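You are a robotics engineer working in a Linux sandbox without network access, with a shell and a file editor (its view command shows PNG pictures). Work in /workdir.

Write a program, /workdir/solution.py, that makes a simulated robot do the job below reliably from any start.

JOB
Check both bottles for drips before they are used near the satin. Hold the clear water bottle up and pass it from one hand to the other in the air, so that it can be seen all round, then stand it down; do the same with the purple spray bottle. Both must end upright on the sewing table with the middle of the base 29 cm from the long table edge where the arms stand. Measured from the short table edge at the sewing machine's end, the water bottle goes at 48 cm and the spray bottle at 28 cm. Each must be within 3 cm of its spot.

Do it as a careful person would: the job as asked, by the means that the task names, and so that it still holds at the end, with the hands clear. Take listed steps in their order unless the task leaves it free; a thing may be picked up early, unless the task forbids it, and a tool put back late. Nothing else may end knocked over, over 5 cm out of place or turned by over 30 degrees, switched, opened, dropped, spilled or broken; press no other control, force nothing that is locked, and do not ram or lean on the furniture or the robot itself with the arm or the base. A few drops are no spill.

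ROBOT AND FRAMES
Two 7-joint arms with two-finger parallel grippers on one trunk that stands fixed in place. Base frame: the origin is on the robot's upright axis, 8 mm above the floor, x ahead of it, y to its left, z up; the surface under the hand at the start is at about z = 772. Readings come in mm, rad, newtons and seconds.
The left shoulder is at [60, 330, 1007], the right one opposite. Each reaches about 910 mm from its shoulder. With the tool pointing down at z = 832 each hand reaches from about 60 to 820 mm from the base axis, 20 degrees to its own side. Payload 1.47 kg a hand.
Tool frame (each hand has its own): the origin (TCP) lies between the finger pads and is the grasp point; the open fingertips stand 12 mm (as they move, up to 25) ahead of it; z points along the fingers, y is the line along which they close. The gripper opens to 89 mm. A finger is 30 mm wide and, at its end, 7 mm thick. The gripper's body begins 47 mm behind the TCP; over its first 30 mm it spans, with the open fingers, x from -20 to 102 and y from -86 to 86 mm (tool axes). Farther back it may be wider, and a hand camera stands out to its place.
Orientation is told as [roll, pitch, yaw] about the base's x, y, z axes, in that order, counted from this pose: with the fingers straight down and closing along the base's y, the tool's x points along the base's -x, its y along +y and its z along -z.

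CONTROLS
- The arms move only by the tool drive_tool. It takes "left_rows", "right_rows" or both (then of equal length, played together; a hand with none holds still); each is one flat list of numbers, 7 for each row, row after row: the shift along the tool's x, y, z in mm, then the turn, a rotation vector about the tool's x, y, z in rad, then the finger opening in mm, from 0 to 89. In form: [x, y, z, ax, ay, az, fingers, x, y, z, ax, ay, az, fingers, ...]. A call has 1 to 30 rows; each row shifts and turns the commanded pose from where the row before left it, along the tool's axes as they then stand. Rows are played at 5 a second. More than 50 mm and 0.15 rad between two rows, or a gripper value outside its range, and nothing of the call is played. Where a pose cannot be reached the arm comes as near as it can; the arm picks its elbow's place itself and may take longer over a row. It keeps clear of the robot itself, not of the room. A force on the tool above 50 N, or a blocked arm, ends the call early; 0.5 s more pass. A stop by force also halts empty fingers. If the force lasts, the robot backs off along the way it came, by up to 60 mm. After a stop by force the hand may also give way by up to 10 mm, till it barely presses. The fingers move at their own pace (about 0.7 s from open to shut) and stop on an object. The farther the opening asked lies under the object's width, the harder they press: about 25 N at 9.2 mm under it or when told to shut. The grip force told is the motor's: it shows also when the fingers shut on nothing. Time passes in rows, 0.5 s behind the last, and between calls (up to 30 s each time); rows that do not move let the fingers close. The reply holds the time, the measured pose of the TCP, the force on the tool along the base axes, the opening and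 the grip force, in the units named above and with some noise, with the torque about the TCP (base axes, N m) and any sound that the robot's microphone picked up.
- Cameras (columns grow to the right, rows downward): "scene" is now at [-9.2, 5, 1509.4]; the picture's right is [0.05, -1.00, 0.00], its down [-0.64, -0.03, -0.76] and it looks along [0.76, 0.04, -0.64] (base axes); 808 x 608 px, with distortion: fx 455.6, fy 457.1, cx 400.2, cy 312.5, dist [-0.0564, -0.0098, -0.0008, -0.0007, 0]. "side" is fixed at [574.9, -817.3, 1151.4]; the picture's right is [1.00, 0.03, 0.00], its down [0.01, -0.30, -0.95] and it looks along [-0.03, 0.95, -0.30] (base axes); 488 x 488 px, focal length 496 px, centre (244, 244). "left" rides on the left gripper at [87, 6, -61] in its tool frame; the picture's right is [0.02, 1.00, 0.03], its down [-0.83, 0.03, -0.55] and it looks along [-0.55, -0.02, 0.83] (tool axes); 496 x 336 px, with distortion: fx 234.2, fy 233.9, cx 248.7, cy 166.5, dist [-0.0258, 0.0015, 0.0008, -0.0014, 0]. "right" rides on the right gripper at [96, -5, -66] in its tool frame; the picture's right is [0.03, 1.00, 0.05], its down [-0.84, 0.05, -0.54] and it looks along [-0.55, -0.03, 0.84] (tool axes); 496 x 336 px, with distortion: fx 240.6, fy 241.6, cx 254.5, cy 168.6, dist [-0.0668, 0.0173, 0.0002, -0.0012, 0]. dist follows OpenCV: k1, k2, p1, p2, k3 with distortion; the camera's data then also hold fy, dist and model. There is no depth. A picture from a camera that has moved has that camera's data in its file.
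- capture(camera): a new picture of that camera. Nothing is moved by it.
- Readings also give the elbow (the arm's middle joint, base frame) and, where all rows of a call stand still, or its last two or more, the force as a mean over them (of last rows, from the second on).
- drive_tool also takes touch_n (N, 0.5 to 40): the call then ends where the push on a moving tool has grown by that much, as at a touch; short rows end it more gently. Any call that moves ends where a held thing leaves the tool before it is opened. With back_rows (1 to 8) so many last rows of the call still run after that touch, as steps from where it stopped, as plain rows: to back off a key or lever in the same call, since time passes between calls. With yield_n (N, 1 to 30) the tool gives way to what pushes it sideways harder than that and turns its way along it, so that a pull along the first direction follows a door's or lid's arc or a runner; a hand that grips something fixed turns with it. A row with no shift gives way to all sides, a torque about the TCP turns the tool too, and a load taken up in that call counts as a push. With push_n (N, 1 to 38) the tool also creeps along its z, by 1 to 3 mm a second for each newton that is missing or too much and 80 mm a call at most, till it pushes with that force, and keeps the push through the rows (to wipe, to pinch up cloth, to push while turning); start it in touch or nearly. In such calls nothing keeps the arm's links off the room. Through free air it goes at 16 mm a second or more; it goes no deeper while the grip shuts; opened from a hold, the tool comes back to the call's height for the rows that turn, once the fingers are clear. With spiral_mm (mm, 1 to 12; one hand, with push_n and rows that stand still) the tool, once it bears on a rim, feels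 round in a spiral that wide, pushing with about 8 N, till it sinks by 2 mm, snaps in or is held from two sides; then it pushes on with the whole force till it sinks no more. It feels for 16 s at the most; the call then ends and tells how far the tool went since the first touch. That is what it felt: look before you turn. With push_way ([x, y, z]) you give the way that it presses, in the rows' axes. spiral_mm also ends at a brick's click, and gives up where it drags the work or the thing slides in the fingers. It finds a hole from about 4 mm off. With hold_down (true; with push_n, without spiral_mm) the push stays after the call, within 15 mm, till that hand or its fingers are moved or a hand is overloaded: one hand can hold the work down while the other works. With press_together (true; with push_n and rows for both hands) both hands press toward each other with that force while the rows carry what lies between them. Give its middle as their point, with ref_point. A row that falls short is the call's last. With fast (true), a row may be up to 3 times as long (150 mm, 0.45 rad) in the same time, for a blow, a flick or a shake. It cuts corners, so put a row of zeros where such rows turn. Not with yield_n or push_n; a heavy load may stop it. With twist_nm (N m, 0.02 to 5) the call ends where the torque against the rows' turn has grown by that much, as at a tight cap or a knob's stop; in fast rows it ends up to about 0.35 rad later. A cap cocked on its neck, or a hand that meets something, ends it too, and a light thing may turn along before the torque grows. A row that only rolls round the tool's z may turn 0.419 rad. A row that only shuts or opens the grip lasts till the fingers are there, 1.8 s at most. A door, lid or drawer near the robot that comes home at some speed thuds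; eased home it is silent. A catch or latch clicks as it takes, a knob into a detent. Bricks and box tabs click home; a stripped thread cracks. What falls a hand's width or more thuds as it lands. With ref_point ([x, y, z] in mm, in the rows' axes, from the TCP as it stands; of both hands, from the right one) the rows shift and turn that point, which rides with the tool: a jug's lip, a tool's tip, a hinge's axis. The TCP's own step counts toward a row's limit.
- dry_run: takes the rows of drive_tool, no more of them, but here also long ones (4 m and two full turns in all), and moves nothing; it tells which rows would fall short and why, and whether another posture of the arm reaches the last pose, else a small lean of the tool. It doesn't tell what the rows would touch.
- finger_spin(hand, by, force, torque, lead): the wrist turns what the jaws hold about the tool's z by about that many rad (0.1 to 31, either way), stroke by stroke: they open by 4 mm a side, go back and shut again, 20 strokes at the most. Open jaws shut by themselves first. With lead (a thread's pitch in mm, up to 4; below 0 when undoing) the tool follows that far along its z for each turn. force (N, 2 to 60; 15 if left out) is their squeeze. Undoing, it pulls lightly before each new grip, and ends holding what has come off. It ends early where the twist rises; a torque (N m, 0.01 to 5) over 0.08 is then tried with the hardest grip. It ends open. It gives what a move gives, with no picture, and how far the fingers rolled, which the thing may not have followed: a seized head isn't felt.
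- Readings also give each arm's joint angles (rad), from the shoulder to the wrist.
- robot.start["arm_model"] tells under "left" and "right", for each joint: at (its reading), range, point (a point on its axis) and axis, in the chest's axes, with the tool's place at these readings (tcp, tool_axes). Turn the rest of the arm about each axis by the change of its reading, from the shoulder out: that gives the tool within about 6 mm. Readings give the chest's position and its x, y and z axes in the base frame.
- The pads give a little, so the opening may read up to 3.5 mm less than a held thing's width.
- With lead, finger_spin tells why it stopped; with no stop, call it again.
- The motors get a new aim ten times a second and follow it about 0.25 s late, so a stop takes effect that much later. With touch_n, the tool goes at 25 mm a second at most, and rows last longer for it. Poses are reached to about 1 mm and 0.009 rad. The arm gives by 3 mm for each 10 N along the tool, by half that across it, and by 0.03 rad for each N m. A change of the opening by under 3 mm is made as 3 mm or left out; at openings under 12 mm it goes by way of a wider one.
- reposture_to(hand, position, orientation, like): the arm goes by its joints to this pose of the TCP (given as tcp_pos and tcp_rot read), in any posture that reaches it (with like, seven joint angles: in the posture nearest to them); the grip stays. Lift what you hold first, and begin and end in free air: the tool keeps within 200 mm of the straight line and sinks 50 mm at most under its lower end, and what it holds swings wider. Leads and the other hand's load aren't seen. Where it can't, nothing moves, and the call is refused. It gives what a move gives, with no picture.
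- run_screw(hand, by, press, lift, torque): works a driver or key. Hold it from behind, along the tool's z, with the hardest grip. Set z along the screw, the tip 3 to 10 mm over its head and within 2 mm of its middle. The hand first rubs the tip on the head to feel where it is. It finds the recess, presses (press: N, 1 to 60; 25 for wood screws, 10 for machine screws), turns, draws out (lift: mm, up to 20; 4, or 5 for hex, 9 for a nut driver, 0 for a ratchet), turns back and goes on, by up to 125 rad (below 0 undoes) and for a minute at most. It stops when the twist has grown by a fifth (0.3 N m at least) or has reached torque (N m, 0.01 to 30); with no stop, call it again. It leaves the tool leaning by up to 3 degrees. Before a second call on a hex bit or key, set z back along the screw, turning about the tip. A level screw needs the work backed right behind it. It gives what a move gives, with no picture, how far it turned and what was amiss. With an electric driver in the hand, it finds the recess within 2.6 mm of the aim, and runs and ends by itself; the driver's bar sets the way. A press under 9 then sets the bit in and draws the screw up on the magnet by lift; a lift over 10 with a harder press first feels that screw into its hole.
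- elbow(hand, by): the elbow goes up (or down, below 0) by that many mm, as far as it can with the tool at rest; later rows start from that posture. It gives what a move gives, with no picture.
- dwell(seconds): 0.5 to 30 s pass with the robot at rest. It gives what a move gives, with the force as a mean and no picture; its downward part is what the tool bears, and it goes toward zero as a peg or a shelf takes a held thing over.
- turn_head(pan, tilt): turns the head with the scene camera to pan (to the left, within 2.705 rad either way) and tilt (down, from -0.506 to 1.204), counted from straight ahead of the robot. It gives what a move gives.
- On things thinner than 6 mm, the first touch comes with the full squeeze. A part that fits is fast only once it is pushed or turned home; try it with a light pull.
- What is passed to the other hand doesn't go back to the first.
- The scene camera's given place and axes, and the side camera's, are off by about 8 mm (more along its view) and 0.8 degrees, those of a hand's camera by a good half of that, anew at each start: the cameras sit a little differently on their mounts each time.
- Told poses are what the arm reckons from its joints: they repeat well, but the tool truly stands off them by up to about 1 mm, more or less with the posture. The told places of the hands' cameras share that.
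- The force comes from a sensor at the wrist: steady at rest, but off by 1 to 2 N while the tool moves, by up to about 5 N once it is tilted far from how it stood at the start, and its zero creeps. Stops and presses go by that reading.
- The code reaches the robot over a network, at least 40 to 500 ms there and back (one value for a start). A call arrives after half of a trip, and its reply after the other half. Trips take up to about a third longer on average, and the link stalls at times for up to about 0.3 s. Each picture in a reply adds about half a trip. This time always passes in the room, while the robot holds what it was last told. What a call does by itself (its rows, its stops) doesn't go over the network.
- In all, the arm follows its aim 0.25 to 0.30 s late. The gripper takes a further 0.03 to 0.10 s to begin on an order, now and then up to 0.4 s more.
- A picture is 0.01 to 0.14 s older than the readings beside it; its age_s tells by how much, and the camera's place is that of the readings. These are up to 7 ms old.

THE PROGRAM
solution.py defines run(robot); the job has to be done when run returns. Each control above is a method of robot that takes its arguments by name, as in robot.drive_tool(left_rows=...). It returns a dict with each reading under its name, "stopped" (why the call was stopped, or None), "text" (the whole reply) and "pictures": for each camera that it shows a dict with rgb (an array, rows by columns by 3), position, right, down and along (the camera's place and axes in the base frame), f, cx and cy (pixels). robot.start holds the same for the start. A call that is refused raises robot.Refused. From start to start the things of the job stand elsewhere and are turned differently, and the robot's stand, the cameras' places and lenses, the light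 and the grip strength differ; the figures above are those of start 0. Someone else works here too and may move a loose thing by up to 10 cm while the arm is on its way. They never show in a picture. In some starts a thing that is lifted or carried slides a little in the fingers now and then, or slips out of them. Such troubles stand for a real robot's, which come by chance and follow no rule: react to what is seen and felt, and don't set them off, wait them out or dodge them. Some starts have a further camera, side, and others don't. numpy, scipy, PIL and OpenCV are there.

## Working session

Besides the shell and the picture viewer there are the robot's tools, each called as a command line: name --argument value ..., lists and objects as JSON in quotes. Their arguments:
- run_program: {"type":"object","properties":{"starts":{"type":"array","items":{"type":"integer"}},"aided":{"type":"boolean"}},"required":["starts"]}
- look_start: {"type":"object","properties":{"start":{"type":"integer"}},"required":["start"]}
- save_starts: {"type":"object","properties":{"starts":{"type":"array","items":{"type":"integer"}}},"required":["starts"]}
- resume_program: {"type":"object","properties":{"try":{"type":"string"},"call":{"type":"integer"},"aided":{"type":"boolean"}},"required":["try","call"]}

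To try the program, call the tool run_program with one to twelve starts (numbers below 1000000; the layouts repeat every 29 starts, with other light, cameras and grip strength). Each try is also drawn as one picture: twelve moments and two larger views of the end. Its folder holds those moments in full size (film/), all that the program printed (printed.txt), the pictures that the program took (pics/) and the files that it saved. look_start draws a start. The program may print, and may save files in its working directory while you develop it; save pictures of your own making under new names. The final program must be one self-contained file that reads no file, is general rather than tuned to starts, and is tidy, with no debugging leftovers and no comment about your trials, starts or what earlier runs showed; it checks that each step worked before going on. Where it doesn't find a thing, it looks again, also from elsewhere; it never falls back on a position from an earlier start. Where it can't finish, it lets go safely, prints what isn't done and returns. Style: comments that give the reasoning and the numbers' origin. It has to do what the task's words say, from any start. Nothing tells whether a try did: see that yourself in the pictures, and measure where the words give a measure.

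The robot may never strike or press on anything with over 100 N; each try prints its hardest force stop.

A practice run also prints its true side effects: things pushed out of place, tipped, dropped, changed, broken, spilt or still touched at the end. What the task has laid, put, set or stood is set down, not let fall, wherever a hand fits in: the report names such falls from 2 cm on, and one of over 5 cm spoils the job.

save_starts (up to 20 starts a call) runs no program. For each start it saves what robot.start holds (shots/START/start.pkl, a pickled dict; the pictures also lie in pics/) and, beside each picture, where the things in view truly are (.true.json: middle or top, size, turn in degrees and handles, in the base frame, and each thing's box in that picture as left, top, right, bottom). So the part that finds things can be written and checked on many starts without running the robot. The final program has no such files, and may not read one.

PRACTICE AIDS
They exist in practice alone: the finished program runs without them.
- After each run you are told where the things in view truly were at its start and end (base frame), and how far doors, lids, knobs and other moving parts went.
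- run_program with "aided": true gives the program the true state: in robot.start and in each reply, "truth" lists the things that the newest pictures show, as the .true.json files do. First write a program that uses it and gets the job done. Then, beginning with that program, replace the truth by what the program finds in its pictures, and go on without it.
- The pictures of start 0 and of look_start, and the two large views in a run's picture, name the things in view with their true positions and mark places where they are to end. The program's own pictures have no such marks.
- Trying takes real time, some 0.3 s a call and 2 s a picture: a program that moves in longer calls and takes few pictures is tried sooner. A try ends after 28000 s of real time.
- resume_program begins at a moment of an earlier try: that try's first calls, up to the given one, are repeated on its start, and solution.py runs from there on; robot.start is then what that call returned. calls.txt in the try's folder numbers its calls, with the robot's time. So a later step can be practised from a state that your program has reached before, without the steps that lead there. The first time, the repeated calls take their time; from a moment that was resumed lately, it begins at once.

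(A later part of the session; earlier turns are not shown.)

```bash
cd /workdir && wc -l src/*.py && cat src/00_doc.py src/60_robot.py
```

```text
    7 src/00_doc.py
  137 src/10_geometry.py
  149 src/20_arm.py
  193 src/25_views.py
  286 src/30_bottles.py
  106 src/40_plan.py
   87 src/60_robot.py
  330 src/70_job.py
 1295 total
"""Pass the water bottle, then the spray bottle, from hand to hand and stand each on its spot.

The robot measures the table's edges, and then works in rounds: it looks where both bottles
are, does the first thing that is still lacking, and takes its hands out of the way again. So
a bottle that was moved, slipped out or ended off its spot is simply taken up in the next round.
Lengths are in mm; a pose is a 4 x 4 matrix, in the base frame unless another is named.
"""
# ------------------------------------------------------------ moving the robot

class Hands:
    """The robot's controls and its latest readings."""

    def __init__(self, robot):
        self.robot = robot
        self.readings = robot.start
        self.arms = {side: Arm(robot.start, side) for side in SIDES}
        self.opening = {side: OPEN for side in SIDES}

    def call(self, control, **arguments):
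        try:
            reply = getattr(self.robot, control)(**arguments)
        except self.robot.Refused as refusal:
            raise Trouble(f"{control} was refused: {refusal}") from refusal
        if "time" in reply:
            self.readings = reply
        return reply

    def read(self, side, name):
        return np.array(self.readings[f"{side}_{name}"], float)

    def tool(self, side):
        axes = Rotation.from_euler("xyz", self.read(side, "tcp_rot")).as_matrix() @ TOOL_DOWN
        return pose(self.read(side, "tcp_pos"), axes)

    def joints(self, side):
        return self.read(side, "joint angles")

    def body(self, side):
        return self.arms[side].body(self.joints(side))

    def drive(self, side, goal, speed, **guard):
        """Drive the tool straight toward a pose (mm/s); gives why it stopped early, or None."""
        poses = [self.tool(side)]
        poses += between(poses[0], goal, speed / 5, 0.12, eased=not guard)  # 5 rows a second
        rows = []
        for before, after in zip(poses, poses[1:]):
            shift, turn = difference(before, after)
            rows.append([*shift @ before[:3, :3], *turn @ before[:3, :3], self.opening[side]])
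        for first in range(0, len(rows), 30):
            flat = [float(value) for row in rows[first:first + 30] for value in row]
            stopped = self.call("drive_tool", **{f"{side}_rows": flat}, **guard)["stopped"]
            if stopped:
                return stopped
        return None

    def move(self, side, goal, speed):
        stopped = self.drive(side, goal, speed)
        shift, turn = difference(self.tool(side), goal)
        if stopped or np.linalg.norm(shift) > 8 or np.linalg.norm(turn) > 0.06:
            raise Trouble(f"the {side} hand {stopped or 'did not reach its pose'}")

    def fingers(self, side, opening):
        if opening != self.opening[side]:
            self.opening[side] = opening
            self.call("drive_tool", **{f"{side}_rows": ([0.0] * 6 + [float(opening)]) * 3})

    def is_full(self, side):
        """Empty fingers come to within a millimetre of the opening asked."""
        return self.read(side, "finger_gap") > self.opening[side] + 2.5

    def reposture(self, side, posture):
        tool = self.arms[side].frames(posture[None])[0][0]
        with warnings.catch_warnings():
            warnings.simplefilter("ignore")  # with level fingers, any of the equal sets of angles does
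            angles = Rotation.from_matrix(tool[:3, :3] @ TOOL_DOWN).as_euler("xyz")
        try:
            stopped = self.call("reposture_to", hand=side, position=tool[:3, 3].tolist(),
                                orientation=angles.tolist(), like=posture.tolist())["stopped"]
        except Trouble:
            self.move(side, tool, 150)  # over a short step, the straight way is much the same
        else:
            if stopped:
                raise Trouble(f"the {side} arm {stopped}")

    def swing(self, side, posture, floor, obstacles):
        """Take an empty hand to a posture by its joints, round the obstacles and the other arm."""
        start = self.joints(side)
        for end in self.arms[side].route(start, posture, floor, np.vstack([obstacles, self.body(OTHER[side])])):
            # In steps of 0.8 rad the tool stays in the corridor that reposture_to allows.
            for step in np.linspace(start, end, int(np.abs(end - start).max() / 0.8) + 2)[1:]:
                self.reposture(side, step)
            start = end
```

```bash
cd /workdir && cat src/70_job.py
```

```text
# -------------------------------------------------------------------- looking

def gaze(eye, target):
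    """The tool's pose for a look with its camera, which sits over it and looks 33 degrees lower."""
    sight = unit(np.subtract(target, eye))
    axes = aim(np.degrees(np.arctan2(sight[1], sight[0])), np.degrees(np.arcsin(-sight[2])) - 33)
    return pose(eye - axes @ (92, 0, -64), axes)


class Workplace:
    """What the robot knows of the table and the bottles, and how it finds that out."""
    ABOUT_HEIGHT = 778.0  # the table's, give or take a centimetre, till the cameras tell better
    # Balls (from the long edge, from the short edge, height, radius) that keep the arms out of
    # the table's far part, with the spools, the sewing machine and the heap of satin.
    KEEP_OUT = np.array([(950, 50, 120, 230), (950, 250, 120, 230), (950, 450, 120, 230), (780, 800, -60, 260)])

    def __init__(self, hands):
        self.hands = hands
        self.table = None
        self.mounts = {camera: np.zeros(6) for camera in CAMERAS}
        self.bottles = (WaterBottle(), SprayBottle())  # in the job's order
        self.parked = set()

    def bottle_balls(self, without):
        return np.vstack([NO_BALLS] + [placed(bottle.pose, bottle.balls) for bottle in self.bottles
                                       if bottle is not without and bottle.pose is not None])

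    def obstacles(self, without=None):
        if self.table is None:
            return NO_BALLS
        far = np.column_stack([self.table.point(self.KEEP_OUT[:, :2]) + self.KEEP_OUT[:, 2:3] * UP,
                               self.KEEP_OUT[:, 3]])
        return np.vstack([far, self.bottle_balls(without)])

    @property
    def floor(self):
        """The arms swing above this: above the bottles' tops while one's place isn't known."""
        height = self.ABOUT_HEIGHT if self.table is None else self.table.height
        return height + 250 * any(bottle.pose is None for bottle in self.bottles)

    def swing(self, side, posture):
        self.parked.discard(side)
        self.hands.swing(side, posture, self.floor, self.obstacles())

    def posture_for(self, side, goal):
        """A roomy posture for a tool pose, not far from the present one."""
        arm, now = self.hands.arms[side], self.hands.joints(side)
        nearest, miss = arm.reach(now[None], goal[None], 25)
        postures = np.vstack([arm.postures(goal[None], 80)[0], nearest[miss < 1]])
        if not len(postures):
            raise Trouble(f"the {side} hand can't reach its place")
        room = np.minimum(arm.room(postures, self.floor, self.obstacles()), AMPLE)
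        return postures[np.argmax(room - 10 * np.linalg.norm(postures - now, axis=1))]

    def point_camera(self, side, eye, target):
        """Gives whether the hand got there in two tries; if not, it looks from where it is."""
        for _ in range(2):
            try:
                self.swing(side, self.posture_for(side, gaze(eye, target)))
                return True
            except Trouble as trouble:
                print(f"On the way to a look: {trouble}.")
        return False

    def park(self, side):
        """High up and to its side, a hand is out of the way and its camera sees the whole work."""
        eye = (400, 60 + 340 * self.hands.arms[side].mirror, 1280)
        if side in self.parked or self.point_camera(side, eye, (520, 60, self.ABOUT_HEIGHT)):
            self.parked.add(side)

    def views(self, cameras=CAMERAS, pictures=None):
        body = np.vstack([self.hands.body(side) for side in SIDES])
        return [View(camera, (pictures or self.hands.call("capture", camera=camera)["pictures"])[camera],
                     body, self.mounts[camera]) for camera in cameras]

    def views_down(self, over):
        """Each hand looks nearly straight down on a point, so that the table's height matters little."""
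        views = []
        for side, point in zip(SIDES, over):
            self.point_camera(side, np.add(point, (-15, 55 * self.hands.arms[side].mirror, 440)), point)
            views += self.views([side])
        return views

    def views_across(self, target, cameras=CAMERAS):
        """Both hands look at a point on the table, from the robot's side and from left and right."""
        for side in SIDES:
            eye = (np.clip(target[0] - 210, 300, 600), target[1] + 200 * self.hands.arms[side].mirror, 1200)
            self.point_camera(side, eye, target + 100 * UP)
        return self.views(cameras)

    def survey(self):
        """Measure the table's edges and height, and how the cameras sit on their mounts."""
        views = self.views(SIDES, self.hands.readings["pictures"])
        self.hands.call("turn_head", pan=0.1, tilt=0.85)
        for side in SIDES:  # the hands may begin just over a bottle
            tool = self.hands.tool(side)
            self.hands.move(side, shifted(tool, (self.floor + 150 - tool[2, 3]) * UP), 200)
        for side in SIDES:
            self.park(side)
        views += self.views()
        rough = rough_table(views[-3:], self.ABOUT_HEIGHT)
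        for inset in (80, 30, 130):  # each further look is from another place
            if rough is None:
                down = self.views_down([(260 + inset, y, self.ABOUT_HEIGHT) for y in (260, -160)])
                rough = rough_table(down, self.ABOUT_HEIGHT)
                continue
            down = self.views_down(rough.point([(inset, 90), (inset, 510)]))
            far = self.views_across(rough.point((540, 300)), SIDES)
            height, self.mounts = calibrate(views + down + far, rough)
            self.table = exact_table(down, Table(np.append(rough.corner[:2], height), rough.yaw))
            if self.table is not None:
                return
            rough = rough_table(down, height)
        raise Trouble("the table's edges were not found")

    def sight(self, bottle, views, fallen):
        """Where the views show a bottle, or None. fallen: whether to look for it lying too."""
        return bottle.sight(views, self.table, self.bottle_balls(without=bottle), fallen)

    def find_bottles(self):
        """Look for both bottles with the hands parked, and from other places if that fails."""
        for side in SIDES:
            self.park(side)
        parked = self.views()
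        for bottle in self.bottles:
            bottle.pose = None
        for target in (None, (500, 300), (150, 250), (300, 650)):
            views = parked if target is None else parked + self.views_across(self.table.point(target), SIDES)
            for bottle in reversed(self.bottles):  # the purple one first: it can't be mistaken
                seen = self.sight(bottle, views, fallen=True) if bottle.pose is None else None
                if seen:
                    _, bottle.pose, bottle.scale = seen
            if all(bottle.pose is not None for bottle in self.bottles):
                break
        for side in SIDES:
            self.park(side)

    def look_again(self, bottle):
        """Take a closer look at a bottle: someone may have moved it, or the other one into the way."""
        views = self.views()
        seen = self.sight(bottle, views, fallen=not bottle.stands)
        if not seen or not bottle.is_at(seen.pose):
            raise Trouble("it is no longer seen where it was")
        _, bottle.pose, bottle.scale = seen
        for other in self.bottles:
            if other is not bottle and other.stands:
                seen = self.sight(other, views, fallen=False)  # the arm may well hide it now
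                if seen and np.linalg.norm(seen.pose[:3, 3] - other.pose[:3, 3]) > AGREE:
                    raise Trouble(f"the {other.name} has been moved")


# -------------------------------------------------------------------- the job

class Job:
    TRIES = 7       # for each bottle: enough for a few mishaps, each of which may cost two rounds
    NEAR = 15.0     # half of the 30 mm allowed; the other half is for the errors of measuring

    def __init__(self, robot):
        self.hands = Hands(robot)
        self.place = Workplace(self.hands)
        self.holds = {}  # of the hands that hold a bottle

    def lack(self, bottle):
        """What is still wrong with a bottle, or None."""
        if bottle.pose is None:
            return "was not found"
        if not bottle.stands:
            return "is lying on its side"
        if not bottle.passed:
            return "has not been passed from hand to hand"
        if not bottle.set_down:
            return "has not been stood down by hand"
        off = np.linalg.norm(self.place.table.distances(bottle.pose[:3, 3]) - bottle.spot)
        return f"stands {off:.0f} mm from its spot" if off > self.NEAR else None

    def plan(self, planner, bottle):
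        """The hand that had the bottle last goes on with it if it can: it isn't handed back."""
        for sides in [SIDES] if bottle.hand is None else [[bottle.hand], [OTHER[bottle.hand]]]:
            ways = [way for side in sides
                    for way in planner(self.hands, side, self.place.table, bottle, self.place.obstacles(bottle))]
            if ways:
                return max(ways, key=lambda way: way[0])[1]
        return None

    def check_hold(self, side, hold):
        """The gap has to be the bottle's width, less what the pads and its wall give."""
        gap = self.hands.read(side, "finger_gap")
        if not self.hands.is_full(side) or abs(gap - hold.width) > 0.15 * hold.width + 5:
            raise Trouble(f"the {side} fingers are {gap:.0f} mm apart instead of {hold.width:.0f}")

    def grasp(self, side, bottle, hold):
        self.hands.fingers(side, bottle.SHUT)
        self.check_hold(side, hold)
        self.holds[side] = hold

    def release(self, side):
        hold = self.holds.pop(side, None)
        self.hands.fingers(side, hold.opening if hold else OPEN)
        self.hands.move(side, backed(self.hands.tool(side), STANDOFF), 100)

    def rise(self, side):
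        self.hands.opening[side] = OPEN
        self.hands.drive(side, shifted(self.hands.tool(side), LIFT * UP), 150)

    def carry(self, side, bottle, goal):
        self.hands.move(side, goal @ self.holds[side].grip, 140)
        self.check_hold(side, self.holds[side])
        bottle.pose = goal

    def regard(self, side, bottle):
        """See whether the bottle has slid down the pads or turned between them."""
        tool = self.hands.tool(side)
        bottle.pose = tool @ np.linalg.inv(self.holds[side].grip)
        pads = upright(tool[:3, 3], np.arctan2(-tool[0, 1], tool[1, 1]))
        seen = bottle.fit(self.place.views(), bottle.pose, pads, (0, 0, 3, 0, 0.03, 0, 0)).pose
        if bottle.distance(seen) > 9:  # less than that may be the cameras' error
            bottle.pose = seen
            self.holds[side] = self.holds[side]._replace(grip=np.linalg.inv(seen) @ tool)

    def fetch(self, bottle, part, lift=LIFT):
        """Come to the bottle in stages, with a look before each since it may be moved, and lift it."""
        turned = np.linalg.inv(bottle.pose) @ part.hold.stand
        self.place.swing(part.side, part.near_table)
        self.hands.fingers(part.side, part.hold.opening)
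        for distance in (STANDOFF, 0):
            self.place.look_again(bottle)
            stand = bottle.pose @ turned
            self.hands.move(part.side, backed(stand @ part.hold.grip, distance), 100)
        self.grasp(part.side, bottle, part.hold)
        bottle.hand, bottle.set_down = part.side, False
        self.carry(part.side, bottle, shifted(stand, lift * UP))

    def lower(self, side, height):
        """Sink till the table is felt, which is expected with the tool at this height."""
        last_touch = np.inf
        for _ in range(6):
            tool = self.hands.tool(side)
            # 3 N is just over the force reading's error; at 12 mm/s the late stop does no harm.
            goal, speed = (height + 20, 25) if tool[2, 3] > height + 30 else (height - 25, 12)
            stopped = self.hands.drive(side, shifted(tool, (goal - tool[2, 3]) * UP), speed, touch_n=3.0)
            if not self.hands.is_full(side):
                raise Trouble(f"it left the {side} hand")
            # A touch that comes too early counts only if it comes again at the same height.
            now = self.hands.tool(side)[2, 3]
            if stopped and (now < height + 6 or now > last_touch - 2):
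                return
            last_touch = now if stopped else np.inf
        raise Trouble("the table was not felt under it")

    def set_down(self, side, bottle, stand, lift=LIFT):
        self.carry(side, bottle, shifted(stand, lift * UP))
        self.regard(side, bottle)
        self.carry(side, bottle, shifted(stand, 0.7 * LIFT * UP))
        self.lower(side, (stand @ self.holds[side].grip)[2, 3])
        bottle.pose, bottle.set_down = stand, True
        self.release(side)
        self.rise(side)

    def pass_on(self, bottle, give, take, air):
        self.fetch(bottle, give)
        self.carry(give.side, bottle, air)
        self.place.swing(take.side, take.near_air)
        self.check_hold(give.side, give.hold)
        self.regard(give.side, bottle)
        self.hands.move(take.side, bottle.pose @ take.hold.grip, 100)
        self.grasp(take.side, bottle, take.hold)
        self.release(give.side)
        self.check_hold(take.side, take.hold)
        bottle.hand, bottle.passed = take.side, True
        self.place.park(give.side)
        if give.side not in self.place.parked:
            raise Trouble(f"the {give.side} arm is still in the way")
        self.check_hold(take.side, take.hold)
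        self.set_down(take.side, bottle, take.hold.stand)

    def advance(self, bottle):
        """Pass the bottle; one that lies, was passed or can't be from there is stood on its spot."""
        plan = self.plan(plan_pass, bottle) if bottle.stands and not bottle.passed else None
        if plan:
            self.pass_on(bottle, *plan)
            return
        plan = self.plan(plan_stand, bottle)
        if not plan and not bottle.stands:
            plan = self.plan(plan_nearer, bottle)
        if not plan:
            raise Trouble("no way was found to reach it")
        part, lift, end = plan
        self.fetch(bottle, part, lift)
        self.set_down(part.side, bottle, end, lift)

    def let_go(self, bottle):
        """After a mishap the hands get clear; the last full one puts its load straight down by touch."""
        self.hands.call("dwell", seconds=0.7)  # till the fingers have settled
        busy = [side for side in SIDES if side not in self.place.parked]
        for side in sorted(busy, key=lambda side: (self.hands.is_full(side), side in self.holds)):
            if not self.hands.is_full(OTHER[side]):
                bottle.pose = None
                if self.hands.is_full(side):
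                    with suppress(Trouble):
                        self.lower(side, self.place.table.height + 50)  # no hold is lower than 25 mm
            with suppress(Trouble):
                self.release(side)
            self.rise(side)
            self.place.park(side)

    def work(self):
        tries = dict.fromkeys(self.place.bottles, self.TRIES)
        while True:
            self.place.find_bottles()
            bottle = next((b for b in self.place.bottles if b.pose is not None and self.lack(b) and tries[b]), None)
            if bottle is None:
                return
            tries[bottle] -= 1
            try:
                self.advance(bottle)
            except Trouble as trouble:
                print(f"With the {bottle.name}: {trouble}.")
                self.let_go(bottle)


def run(robot):
    job = Job(robot)
    try:
        job.place.survey()
        job.work()
    except Trouble as trouble:
        print(f"Stopped: {trouble}.")
    for bottle in job.place.bottles:
        lack = job.lack(bottle)
        print(f"Not done: the {bottle.name} {lack}." if lack else f"The {bottle.name} was passed and is on its spot.")
```

```bash
cd /workdir && cat src/30_bottles.py src/40_plan.py
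```

```text
# ---------------------------------------------------------------- the bottles

def climb(rate, steps, rounds=40):
    """The values near zero that rate best: try steps all round, and halve them when none helps."""
    ways = np.array(list(itertools.product(*[(0, -step, step) if step else (0,) for step in steps])))
    values, size = np.zeros(len(steps)), 1.0
    for _ in range(rounds):
        ratings = rate(values + size * ways)
        best = ratings.argmax()
        values = values + size * ways[best]
        size /= 2 if best == 0 else 1
        if size < 0.1:
            break
    return values, float(ratings[best])


def lying(heading, face=1):
    """Axes of a bottle on its side, with its top toward the heading and its y up (or down)."""
    top = np.array([np.cos(heading), np.sin(heading), 0.0])
    return np.column_stack([np.cross(face * UP, top), face * UP, top])


MIDDLE = 90 * UP  # about that of either bottle, in its frame
AGREE = 20.0      # two looks at a bottle that hasn't moved differ by well under this
Sighting = namedtuple("Sighting", "rating pose scale")
# A way to hold a bottle on the table: its pose there, the tool's pose in its frame, its width
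# between the fingers, and their opening while they come and go.
Hold = namedtuple("Hold", "stand grip width opening", defaults=[OPEN])


class Bottle:
    """A bottle's frame has its origin in the middle of the base and z up its axis.

    Its shape is measured from close pictures; where it is comes from the cameras alone.
    """

    def __init__(self):
        self.pose = None
        self.scale = 1.0
        self.hand = None  # the one that held it last
        self.passed = False
        self.set_down = True  # since it was last lifted

    @property
    def balls(self):
        return self.BALLS * self.scale

    @property
    def stands(self):
        return self.pose is not None and self.pose[2, 2] > 0.9

    def distance(self, other):
        """How far any part of the bottle would be from where it is, if it had the other pose."""
        return np.linalg.norm(placed(other, self.balls) - placed(self.pose, self.balls), axis=1).max()

    def is_at(self, other):
        return self.pose is not None and self.distance(other) < AGREE

    def rate(self, views, poses):
        """The sum over the views of how well the bottle fits at each of the poses."""
        return np.concatenate([sum(self.match(view, poses[k:k + 20000]) for view in views)
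                               for k in range(0, len(poses), 20000)])

    def fit(self, views, start, frame, steps):
        """The best pose near start. steps: three shifts and three turns in the frame, and the scale."""
        def trials(values):
            nudges = np.tile(np.eye(4), (len(values), 1, 1))
            nudges[:, :3, 3], nudges[:, :3, :3] = values[:, :3], Rotation.from_rotvec(values[:, 3:6]).as_matrix()
            return frame @ nudges @ np.linalg.inv(frame) @ start, self.scale + values[:, 6]

        values, rating = climb(lambda values: self.rate(views, scaled(*trials(values))), steps)
        return Sighting(rating, *(part[0] for part in trials(values[None])))

    def search(self, views, guesses, steps):
        """The best fit from the best few guesses, and how well guesses rate far from it."""
        ratings = self.rate(views, scaled(guesses, self.scale))
        marks = placed(guesses, np.array([MIDDLE, (60, 0, 200)]))
        untried = np.ones(len(guesses), bool)
        sightings = []
        while len(sightings) < self.RIVALS and untried.any():
            k = np.where(untried, ratings, -np.inf).argmax()
            sightings.append(self.fit(views, guesses[k], guesses[k] @ pose(MIDDLE), steps))
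            untried &= np.abs(marks - marks[k]).max((1, 2)) > 25
        best = max(sightings, key=lambda sighting: sighting.rating)
        far = np.linalg.norm(marks[:, 0] - placed(best.pose, MIDDLE[None]), axis=1) > 150
        return best, ratings[far].max(initial=0)

    def lying_holds(self, leaning=False):
        """From above across a lying bottle; a hand that leans (toward its top, aside) reaches farther.

        The camera is on the top's side, unless the lean would bring it down on the bottle.
        """
        pitches, leans = ((-35, -15, 6, 35), (-10, 0, 10)) if leaning else ((0, 6, 12), (0,))
        face = np.sign(self.pose[2, 1])
        height, rise, width = self.scale * np.array(self.WAIST)
        return [Hold(self.pose, pose((0, face * rise, height), aim(lean - 90 * face, pitch))
                     @ upright(0, np.pi * (pitch > 15)), width, min(OPEN, width + 2 * self.PLAY))
                for pitch in pitches for lean in leans]


class WaterBottle(Bottle):
    """It has no colour, so it is found by the direction of the faint edges along its outline."""
    name = "water bottle"
    spot = (290.0, 480.0)  # from the long and the short edge, as the job asks
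    BALLS = np.array([(0, 0, z, r) for z, r in (
        (25, 35), (55, 34), (85, 34), (115, 34), (148, 26), (175, 18), (196, 19))], float)
    PROFILE = np.array([(0, 29.5), (120, 29.5), (135, 27.5), (180, 13), (189, 15.5), (206, 15.5)])
    # Rims that show as arcs (height, radius, half angle): the cap's top and foot, the water's top.
    RIMS = ((205.5, 15.0, np.pi), (188.0, 15.5, 1.2), (53.0, 28.5, np.pi))
    # Where it is held when it lies: how far up its axis, how far over that (so that the fingertips
    # stay a centimetre off the table), and its width there.
    WAIST = (90, 3, 59)
    PLAY = 15.0  # between it and each finger on the way down
    RIVALS = 8   # how many of the best guesses are fitted
    LEAD = 1.6   # the best chance fits lie within a quarter of each other; a true one leads by more
    SHUT = 48.0  # its thin wall gives, and is then squeezed with about 17 N

    def holds(self):
        """The body is round, so any heading on the robot's side of it will do.

        Its straight part ends 130 mm up: the 30 mm wide fingers of both hands fit on it, one
        pair above the other.
        """
        if not self.stands:
            return self.lying_holds()
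        return [Hold(upright(self.pose[:3, 3], yaw), pose((-5, 0, 114), aim(0, pitch)), 59)
                for yaw in np.radians(np.arange(-120, 121, 10)) for pitch in (5, 15)]

    def take(self, stand):
        """The second hand's hold: the fingers dip enough for the wrist to clear the table."""
        return Hold(stand, pose((5, 0, 62), aim(180, 15)), 59)

    def sight(self, views, table, others, fallen):
        """The best fit on the table, if it stands well out from the rest or bears out the last look."""
        def vacant(points):  # the other bottle has an outline too
            return points[gap_between(np.pad(points + 30 * UP, ((0, 0), (0, 1)))[:, None], others) > 15]

        # An outline is about 5 mm wide at the cameras' distance, which sets the grids' steps.
        best, chance = self.search(views, spread(np.eye(3), vacant(table.grid(4, 4))), (3, 3, 0, 0, 0, 0, 0))
        if fallen and best.rating < self.LEAD * chance:
            guesses = [spread(lying(heading), vacant(table.grid(25, 5, heading)) + 29.5 * UP)
                       for heading in np.radians(np.arange(0, 360, 5))]
            best, chance = self.search(views, np.vstack(guesses) @ pose(-MIDDLE), (3, 0, 8, 0, 0.04, 0, 0))
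        return best if best.rating >= self.LEAD * chance or self.is_at(best.pose) else None

    def match(self, view, poses):
        """How well bottles at these poses fit a view: 0 by chance, 1 at best."""
        bases, axes = poses[:, :3, 3], poses[:, :3, 2]
        to_eye = view.eye - bases
        rise = (to_eye * axes).sum(1, keepdims=True)
        front = to_eye - rise * axes
        away = np.linalg.norm(front, axis=1, keepdims=True) + 1e-6
        z = np.tile(np.r_[np.arange(10, 176, 7.5), 193, 198, 203], 2)
        radius = np.interp(z, *self.PROFILE.T)
        slope = np.interp(z + 1, *self.PROFILE.T) - radius
        # The outline runs where the line of sight grazes the wall, this far round from the front.
        grazing = (radius + slope * (rise - z)) / away
        cos = np.clip(grazing, -1, 1)
        sin = np.sqrt(1 - cos * cos) * np.repeat((1, -1), len(z) // 2)
        points = [np.stack(np.broadcast_arrays(radius * cos, radius * sin, z), -1)]
        ways = [np.stack(np.broadcast_arrays(slope * cos, slope * sin, 1.0), -1)]
        for height, radius, half in self.RIMS if axes[0, 2] > 0.7 else self.RIMS[:2]:
            turn = np.linspace(-half, half, int(radius * half / 3), endpoint=False)
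            c, s = np.cos(turn), np.sin(turn)
            points.append(np.tile(np.column_stack([radius * c, radius * s, 0 * c + height]), (len(bases), 1, 1)))
            ways.append(np.tile(np.column_stack([-s, c, 0 * c]), (len(bases), 1, 1)))
        frame = np.stack([front / away, np.cross(axes, front / away), axes], 1).astype(np.float32)
        points = np.concatenate(points, 1, dtype=np.float32) @ frame + bases[:, None].astype(np.float32)
        pixels = view.project(points)
        ahead = view.project(points + np.concatenate(ways, 1, dtype=np.float32) @ frame) - pixels
        dx, dy = ahead[..., 0], ahead[..., 1]
        seen = sample(view.edges, pixels)
        agree = (seen[..., 0] * (dx * dx - dy * dy) + seen[..., 1] * 2 * dx * dy) / (dx * dx + dy * dy + 1e-9)
        agree[:, :len(z)] *= np.abs(grazing) < 1
        return agree.mean(1)


class SprayBottle(Bottle):
    """It is found by its purple body and orange fittings. Its x points along the nozzle."""
    name = "spray bottle"
    spot = (290.0, 280.0)
    HEIGHT = 230.0  # at scale 1
    HEAD = [(-33, 0, 195, 14), (-22, 0, 213, 20), (3, 0, 213, 20), (28, 0, 215, 18)]
    BALLS = np.array([(x, 0, z, 30) for x in (-16, 16) for z in (22, 52, 80)] + HEAD + [
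        (0, 0, 112, 30), (0, 0, 145, 17), (0, 0, 174, 20),                  # shoulder to collar
        (50, 0, 215, 14), (38, 0, 187, 11), (43, 0, 163, 11)], float)       # nozzle, trigger
    # Parts as stacks of ovals: height, x of the middle, half width, half thickness.
    BODY = ((0, 0, 38, 23), (6, 0, 42, 26.5), (72, 0, 42, 26.5), (90, 0, 39, 25),
            (115, 0, 28, 20), (142, 0, 14, 13.5), (163, 0, 13.5, 13.5))
    FITTINGS = (((163, 0, 17, 17), (183, 0, 17, 17), (184, 0, 11, 11), (194, 0, 11, 11)),  # collar
                ((206, 51, 8, 9), (225, 51, 8, 9), (226, 51, 1, 1)),                       # nozzle
                ((153, 42, 4, 7), (170, 44, 4, 7), (200, 36, 5, 7)))                       # trigger
    # Lying, its body is too wide for the hand and its shoulder too steep, so it is held by the neck
    # and the collar's edge. One finger then goes down the middle of the slot behind the trigger.
    WAIST = (152, 11, 34)
    PLAY = 7.0
    RIVALS = 3
    SHUT = 10.0  # it is stiff and weighs 6 N, so it gets the full squeeze

    def __init__(self):
        super().__init__()
        points, normals = self.skin(self.BODY, 7)
        plain = (np.abs(points[:, 0]) > 32) | (points[:, 2] > 68)  # the labels cover the rest
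        self.purple = points[plain], normals[plain]
        self.labels = points[~plain], normals[~plain]
        self.orange = [np.vstack(part) for part in zip(*(self.skin(f, 6) for f in self.FITTINGS))]

    @staticmethod
    def skin(ovals, spacing):
        """Patches of a part's surface: their middles, and their normals times their areas."""
        ovals = np.array(ovals, float)
        points, normals = [], []
        for low, high in zip(ovals, ovals[1:]):
            rings = np.linspace(low, high, int(np.abs(high - low).max() / spacing) + 2)
            turn = np.linspace(0, 2 * np.pi, int(np.pi * (low[2] + low[3]) / spacing) + 3)
            z, x, a, b = rings.T[..., None]
            net = np.stack(np.broadcast_arrays(x + a * np.cos(turn), b * np.sin(turn), z), -1)
            points.append((net[1:, 1:] + net[:-1, :-1] + net[1:, :-1] + net[:-1, 1:]).reshape(-1, 3) / 4)
            normals.append(np.cross(net[1:, 1:] - net[:-1, :-1], net[1:, :-1] - net[:-1, 1:]).reshape(-1, 3) / 2)
        return np.vstack(points), np.vstack(normals)

    def holds(self):
        """From above by the flat sides of the head, from which the bottle hangs straight.

        The tips end over the collar, and the fingers stay 20 mm behind the trigger.
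        """
        if not self.stands:
            return self.lying_holds()
        return [Hold(self.pose, pose((-4, 0, self.HEIGHT * self.scale - 7), aim(heading, pitch)), 25 * self.scale)
                for heading, pitch in ((0, 45), (0, 70), (180, 85), (180, 65))]

    def take(self, stand):
        """The second hand's hold: on the wide faces, from behind, so its camera misses the trigger."""
        return Hold(stand, pose((-12, 0, 75), aim(0, 8)), 53 * self.scale)

    def sight(self, views, table, others, fallen):
        """The best fit round the views' purple patches, or None unless two views bear it out."""
        patches = []
        for view in views:
            _, _, sizes, middles = cv2.connectedComponentsWithStats((view.colours[..., 1] > 0.5).astype(np.uint8))
            if len(sizes) > 1:
                patches.append((view, middles[[1 + sizes[1:, cv2.CC_STAT_AREA].argmax()]]))
        if not patches:
            return None

        def around_patches(height, attitudes, steps):  # the purple's middle is 80 mm up the bottle
            guesses = [pose(view.on_plane(pixel, table.height + height)[0], axes) @ pose(-80 * UP)
                       for view, pixel in patches for axes in attitudes]
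            found = self.search(views, np.array(guesses), steps)[0]
            about = found.pose @ upright(0, np.pi)  # only the small fittings tell front from back
            return [found, self.fit(views, about, about @ pose(MIDDLE), steps)]

        angles = np.radians(np.arange(0, 360, 15))
        fits = around_patches(80, [upright(0, yaw)[:3, :3] for yaw in angles], (6, 6, 0, 0, 0, 0.15, 0.03))
        if fallen:
            attitudes = [lying(heading, face) for heading in angles for face in (1, -1)]
            fits += around_patches(26 * self.scale, attitudes, (6, 0, 6, 0.04, 0.1, 0, 0))
        best = max(fits, key=lambda sighting: sighting.rating)
        return best if best.rating > 1 else None

    def match(self, view, poses):
        """How well bottles at these poses (with the scale in them) fit a view, from 0 to 1."""
        eyes = placed(np.linalg.inv(poses), view.eye[None])
        head = np.array(self.HEAD, float)

        def cover(points, normals):
            """Pixels that the patches fill: in all, purple ones and orange ones."""
            sight = eyes - points
            far = np.linalg.norm(sight, axis=-1)
            sight /= far[..., None]
            area = np.maximum((sight * normals).sum(-1), 0) * (view.focal / far) ** 2
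            for *centre, radius in head:  # the white head hides what is behind it
                along = (sight * (centre - points)).sum(-1)
                beside = np.sqrt(np.maximum(((centre - points) ** 2).sum(-1) - np.maximum(along, 0) ** 2, 0))
                area *= np.clip((beside - radius) / 5 + 1, 0, 1)
            pixels = view.project(placed(poses, points))
            slant = ((pixels - view.lens[:2, 2]) ** 2).sum(-1) / view.focal ** 2
            return (sample(view.colours, pixels) * (area * (1 + slant) ** 1.5)[..., None]).sum(1).T

        body, purple, hidden = cover(*self.purple)
        on_labels = cover(*self.labels)[1]
        fittings, covered, orange = cover(*self.orange)
        overlap = 2 * (purple + on_labels) / (body - hidden + on_labels + view.colours[..., 1].sum() + 50)
        return 0.75 * overlap + 0.25 * orange / (fittings + 10)


# ------------------------------------------------------------------ planning

STANDOFF = 90.0   # from here the fingertips are 45 mm short of a bottle, and it fills the picture
LIFT = 100.0      # bottles and hands rise and sink straight by this much, clear of what lies about
AMPLE = 40.0      # more room than this round an arm is no further gain

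# One hand's part: its hold, and the arm's postures on coming to the bottle on the table and to
# the bottle in the air, and while it holds the bottle there.
Part = namedtuple("Part", "room side hold near_table near_air holding")
NO_PART = Part(-np.inf, *[None] * 5)


def best_postures(arm, holds, floor, obstacles):
    """The eight roomiest ways for an arm to hold a bottle on the table, and to come and go there.

    Gives for each the hold, the postures at the bottle and on coming to it, and the room.
    """
    tools = np.array([hold.stand @ hold.grip for hold in holds])
    joints, number = arm.postures(tools)
    if not len(joints):
        return []
    back = backed(tools[number], STANDOFF)
    near, room = arm.follow(joints, [tools[number], back, shifted(back, LIFT * UP)], floor, obstacles)
    chosen = []
    for k in np.argsort(-room):
        if room[k] > 0 and len(chosen) < 8 and all(np.abs(joints[k] - joints[c]).max() > 0.5 for c in chosen):
            chosen.append(k)
    return [(holds[number[k]], joints[k], near[k], room[k]) for k in chosen]


def best_parts(arm, bottle, holds, ends, floor, obstacles, lift=LIFT, sink=0):
    """For each of the bottle's end poses, the best part that takes it there from the table.

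    The bottle rises by lift, goes straight to sink above its end and down; the hand draws back.
    """
    best = [NO_PART] * len(ends)
    for hold, start, near_table, start_room in best_postures(arm, holds, floor, obstacles):
        tools = ends @ hold.grip
        lifted, lift_room = arm.follow(start[None], [shifted(hold.stand @ hold.grip, lift * UP)[None]], floor, obstacles)
        holding, way_room = arm.follow(np.repeat(lifted, len(ends), 0), [shifted(tools, sink * UP), tools],
                                       floor, obstacles, placed(np.linalg.inv(hold.grip), bottle.balls))
        near_air, back_room = arm.follow(holding, [backed(tools, STANDOFF)], floor, obstacles)
        for k, room in enumerate(np.minimum(np.minimum(way_room, back_room), min(start_room, *lift_room))):
            if room > best[k].room:
                best[k] = Part(room, arm.side, hold, near_table, near_air[k], holding[k])
    return best


def all_round(position):
    return np.array([upright(position, yaw) for yaw in np.radians(np.arange(0, 360, 15))])


def plan_pass(hands, side, table, bottle, obstacles):
    """Ways to pass the bottle from this hand: a score, both hands' parts and its pose in the air."""
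    giver, taker = hands.arms[side], hands.arms[OTHER[side]]
    takes = [bottle.take(stand) for stand in all_round(table.point(bottle.spot))]
    heading = np.arctan2(takes[0].grip[1, 2], takes[0].grip[0, 2])
    # The bottle is held up over the bare part of the table, well inside its edges. With no turn,
    # the taking hand points across the robot, toward the other arm.
    options = list(itertools.product((180, 280, 380, 480), (160, 230, 300), np.radians((-30, 0, 30, 60, 90))))
    airs = np.array([upright(table.point((250, along)) + height * UP, taker.mirror * (turn - np.pi / 2) - heading)
                     for along, height, turn in options])
    # Where the bottles are fetched, small things up to 20 mm high lie about.
    giving = best_parts(giver, bottle, bottle.holds(), airs, table.height + 20,
                        np.vstack([obstacles, hands.body(taker.side)]))
    taking = best_parts(taker, bottle, takes, airs, table.height, np.vstack([obstacles, hands.body(giver.side)]))
    for (along, height, turn), air, give, take in zip(options, airs, giving, taking):
        if min(give.room, take.room) > 0:
            # The fingers pass close by design; the rest of the two arms has to stay apart.
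            meetings = (give.holding, take.near_air), (give.holding, take.holding), (give.near_air, take.holding)
            apart = min(gap_between(giver.body(one)[len(FINGER_BALLS):], taker.body(other)[len(FINGER_BALLS):])
                        for one, other in meetings)
            room = min(give.room, take.room, apart, AMPLE)
            # By choice: not very high, little turned, and a bottle's length from the other bottle.
            beside = min(gap_between(np.append(table.point((250, along)), 0)[None], obstacles), 200)
            if room > 0:
                yield room - height / 20 - 3 * abs(turn) + beside / 20, (give, take, air)


def one_handed(hands, side, table, bottle, obstacles, holds, ends):
    """Ways for one hand to take the bottle to one of the ends: a score, its part, the lift, the end."""
    obstacles = np.vstack([obstacles, hands.body(OTHER[side])])
    for lift in (LIFT, 3 * LIFT):  # the second goes over the other bottle's top
        parts = best_parts(hands.arms[side], bottle, holds, ends, table.height, obstacles, lift, lift)
        for part, end in zip(parts, ends):
            if part.room > 0:
                yield min(part.room, AMPLE) - lift / 20, (part, lift, end)


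def plan_stand(hands, side, table, bottle, obstacles):
    """Ways to stand the bottle on its spot; the hand leans over a lying one only if it has to."""
    stands = all_round(table.point(bottle.spot))
    ways = list(one_handed(hands, side, table, bottle, obstacles, bottle.holds(), stands))
    if not bottle.stands and all(score < 10 for score, _ in ways):
        leaning = one_handed(hands, side, table, bottle, obstacles, bottle.lying_holds(leaning=True), stands)
        ways += [(score - 25, way) for score, way in leaning]
    return ways


def plan_nearer(hands, side, table, bottle, obstacles):
    """Ways to bring a lying bottle, as it is, to where the hands can stand it up."""
    centred = shifted(bottle.pose, -np.append(placed(bottle.pose, MIDDLE[None])[0, :2], table.height))
    ends = np.vstack([all_round(table.point((200, along)))[::3] @ centred for along in (180, 330, 630)])
    return one_handed(hands, side, table, bottle, obstacles, bottle.lying_holds(leaning=True), ends)
```

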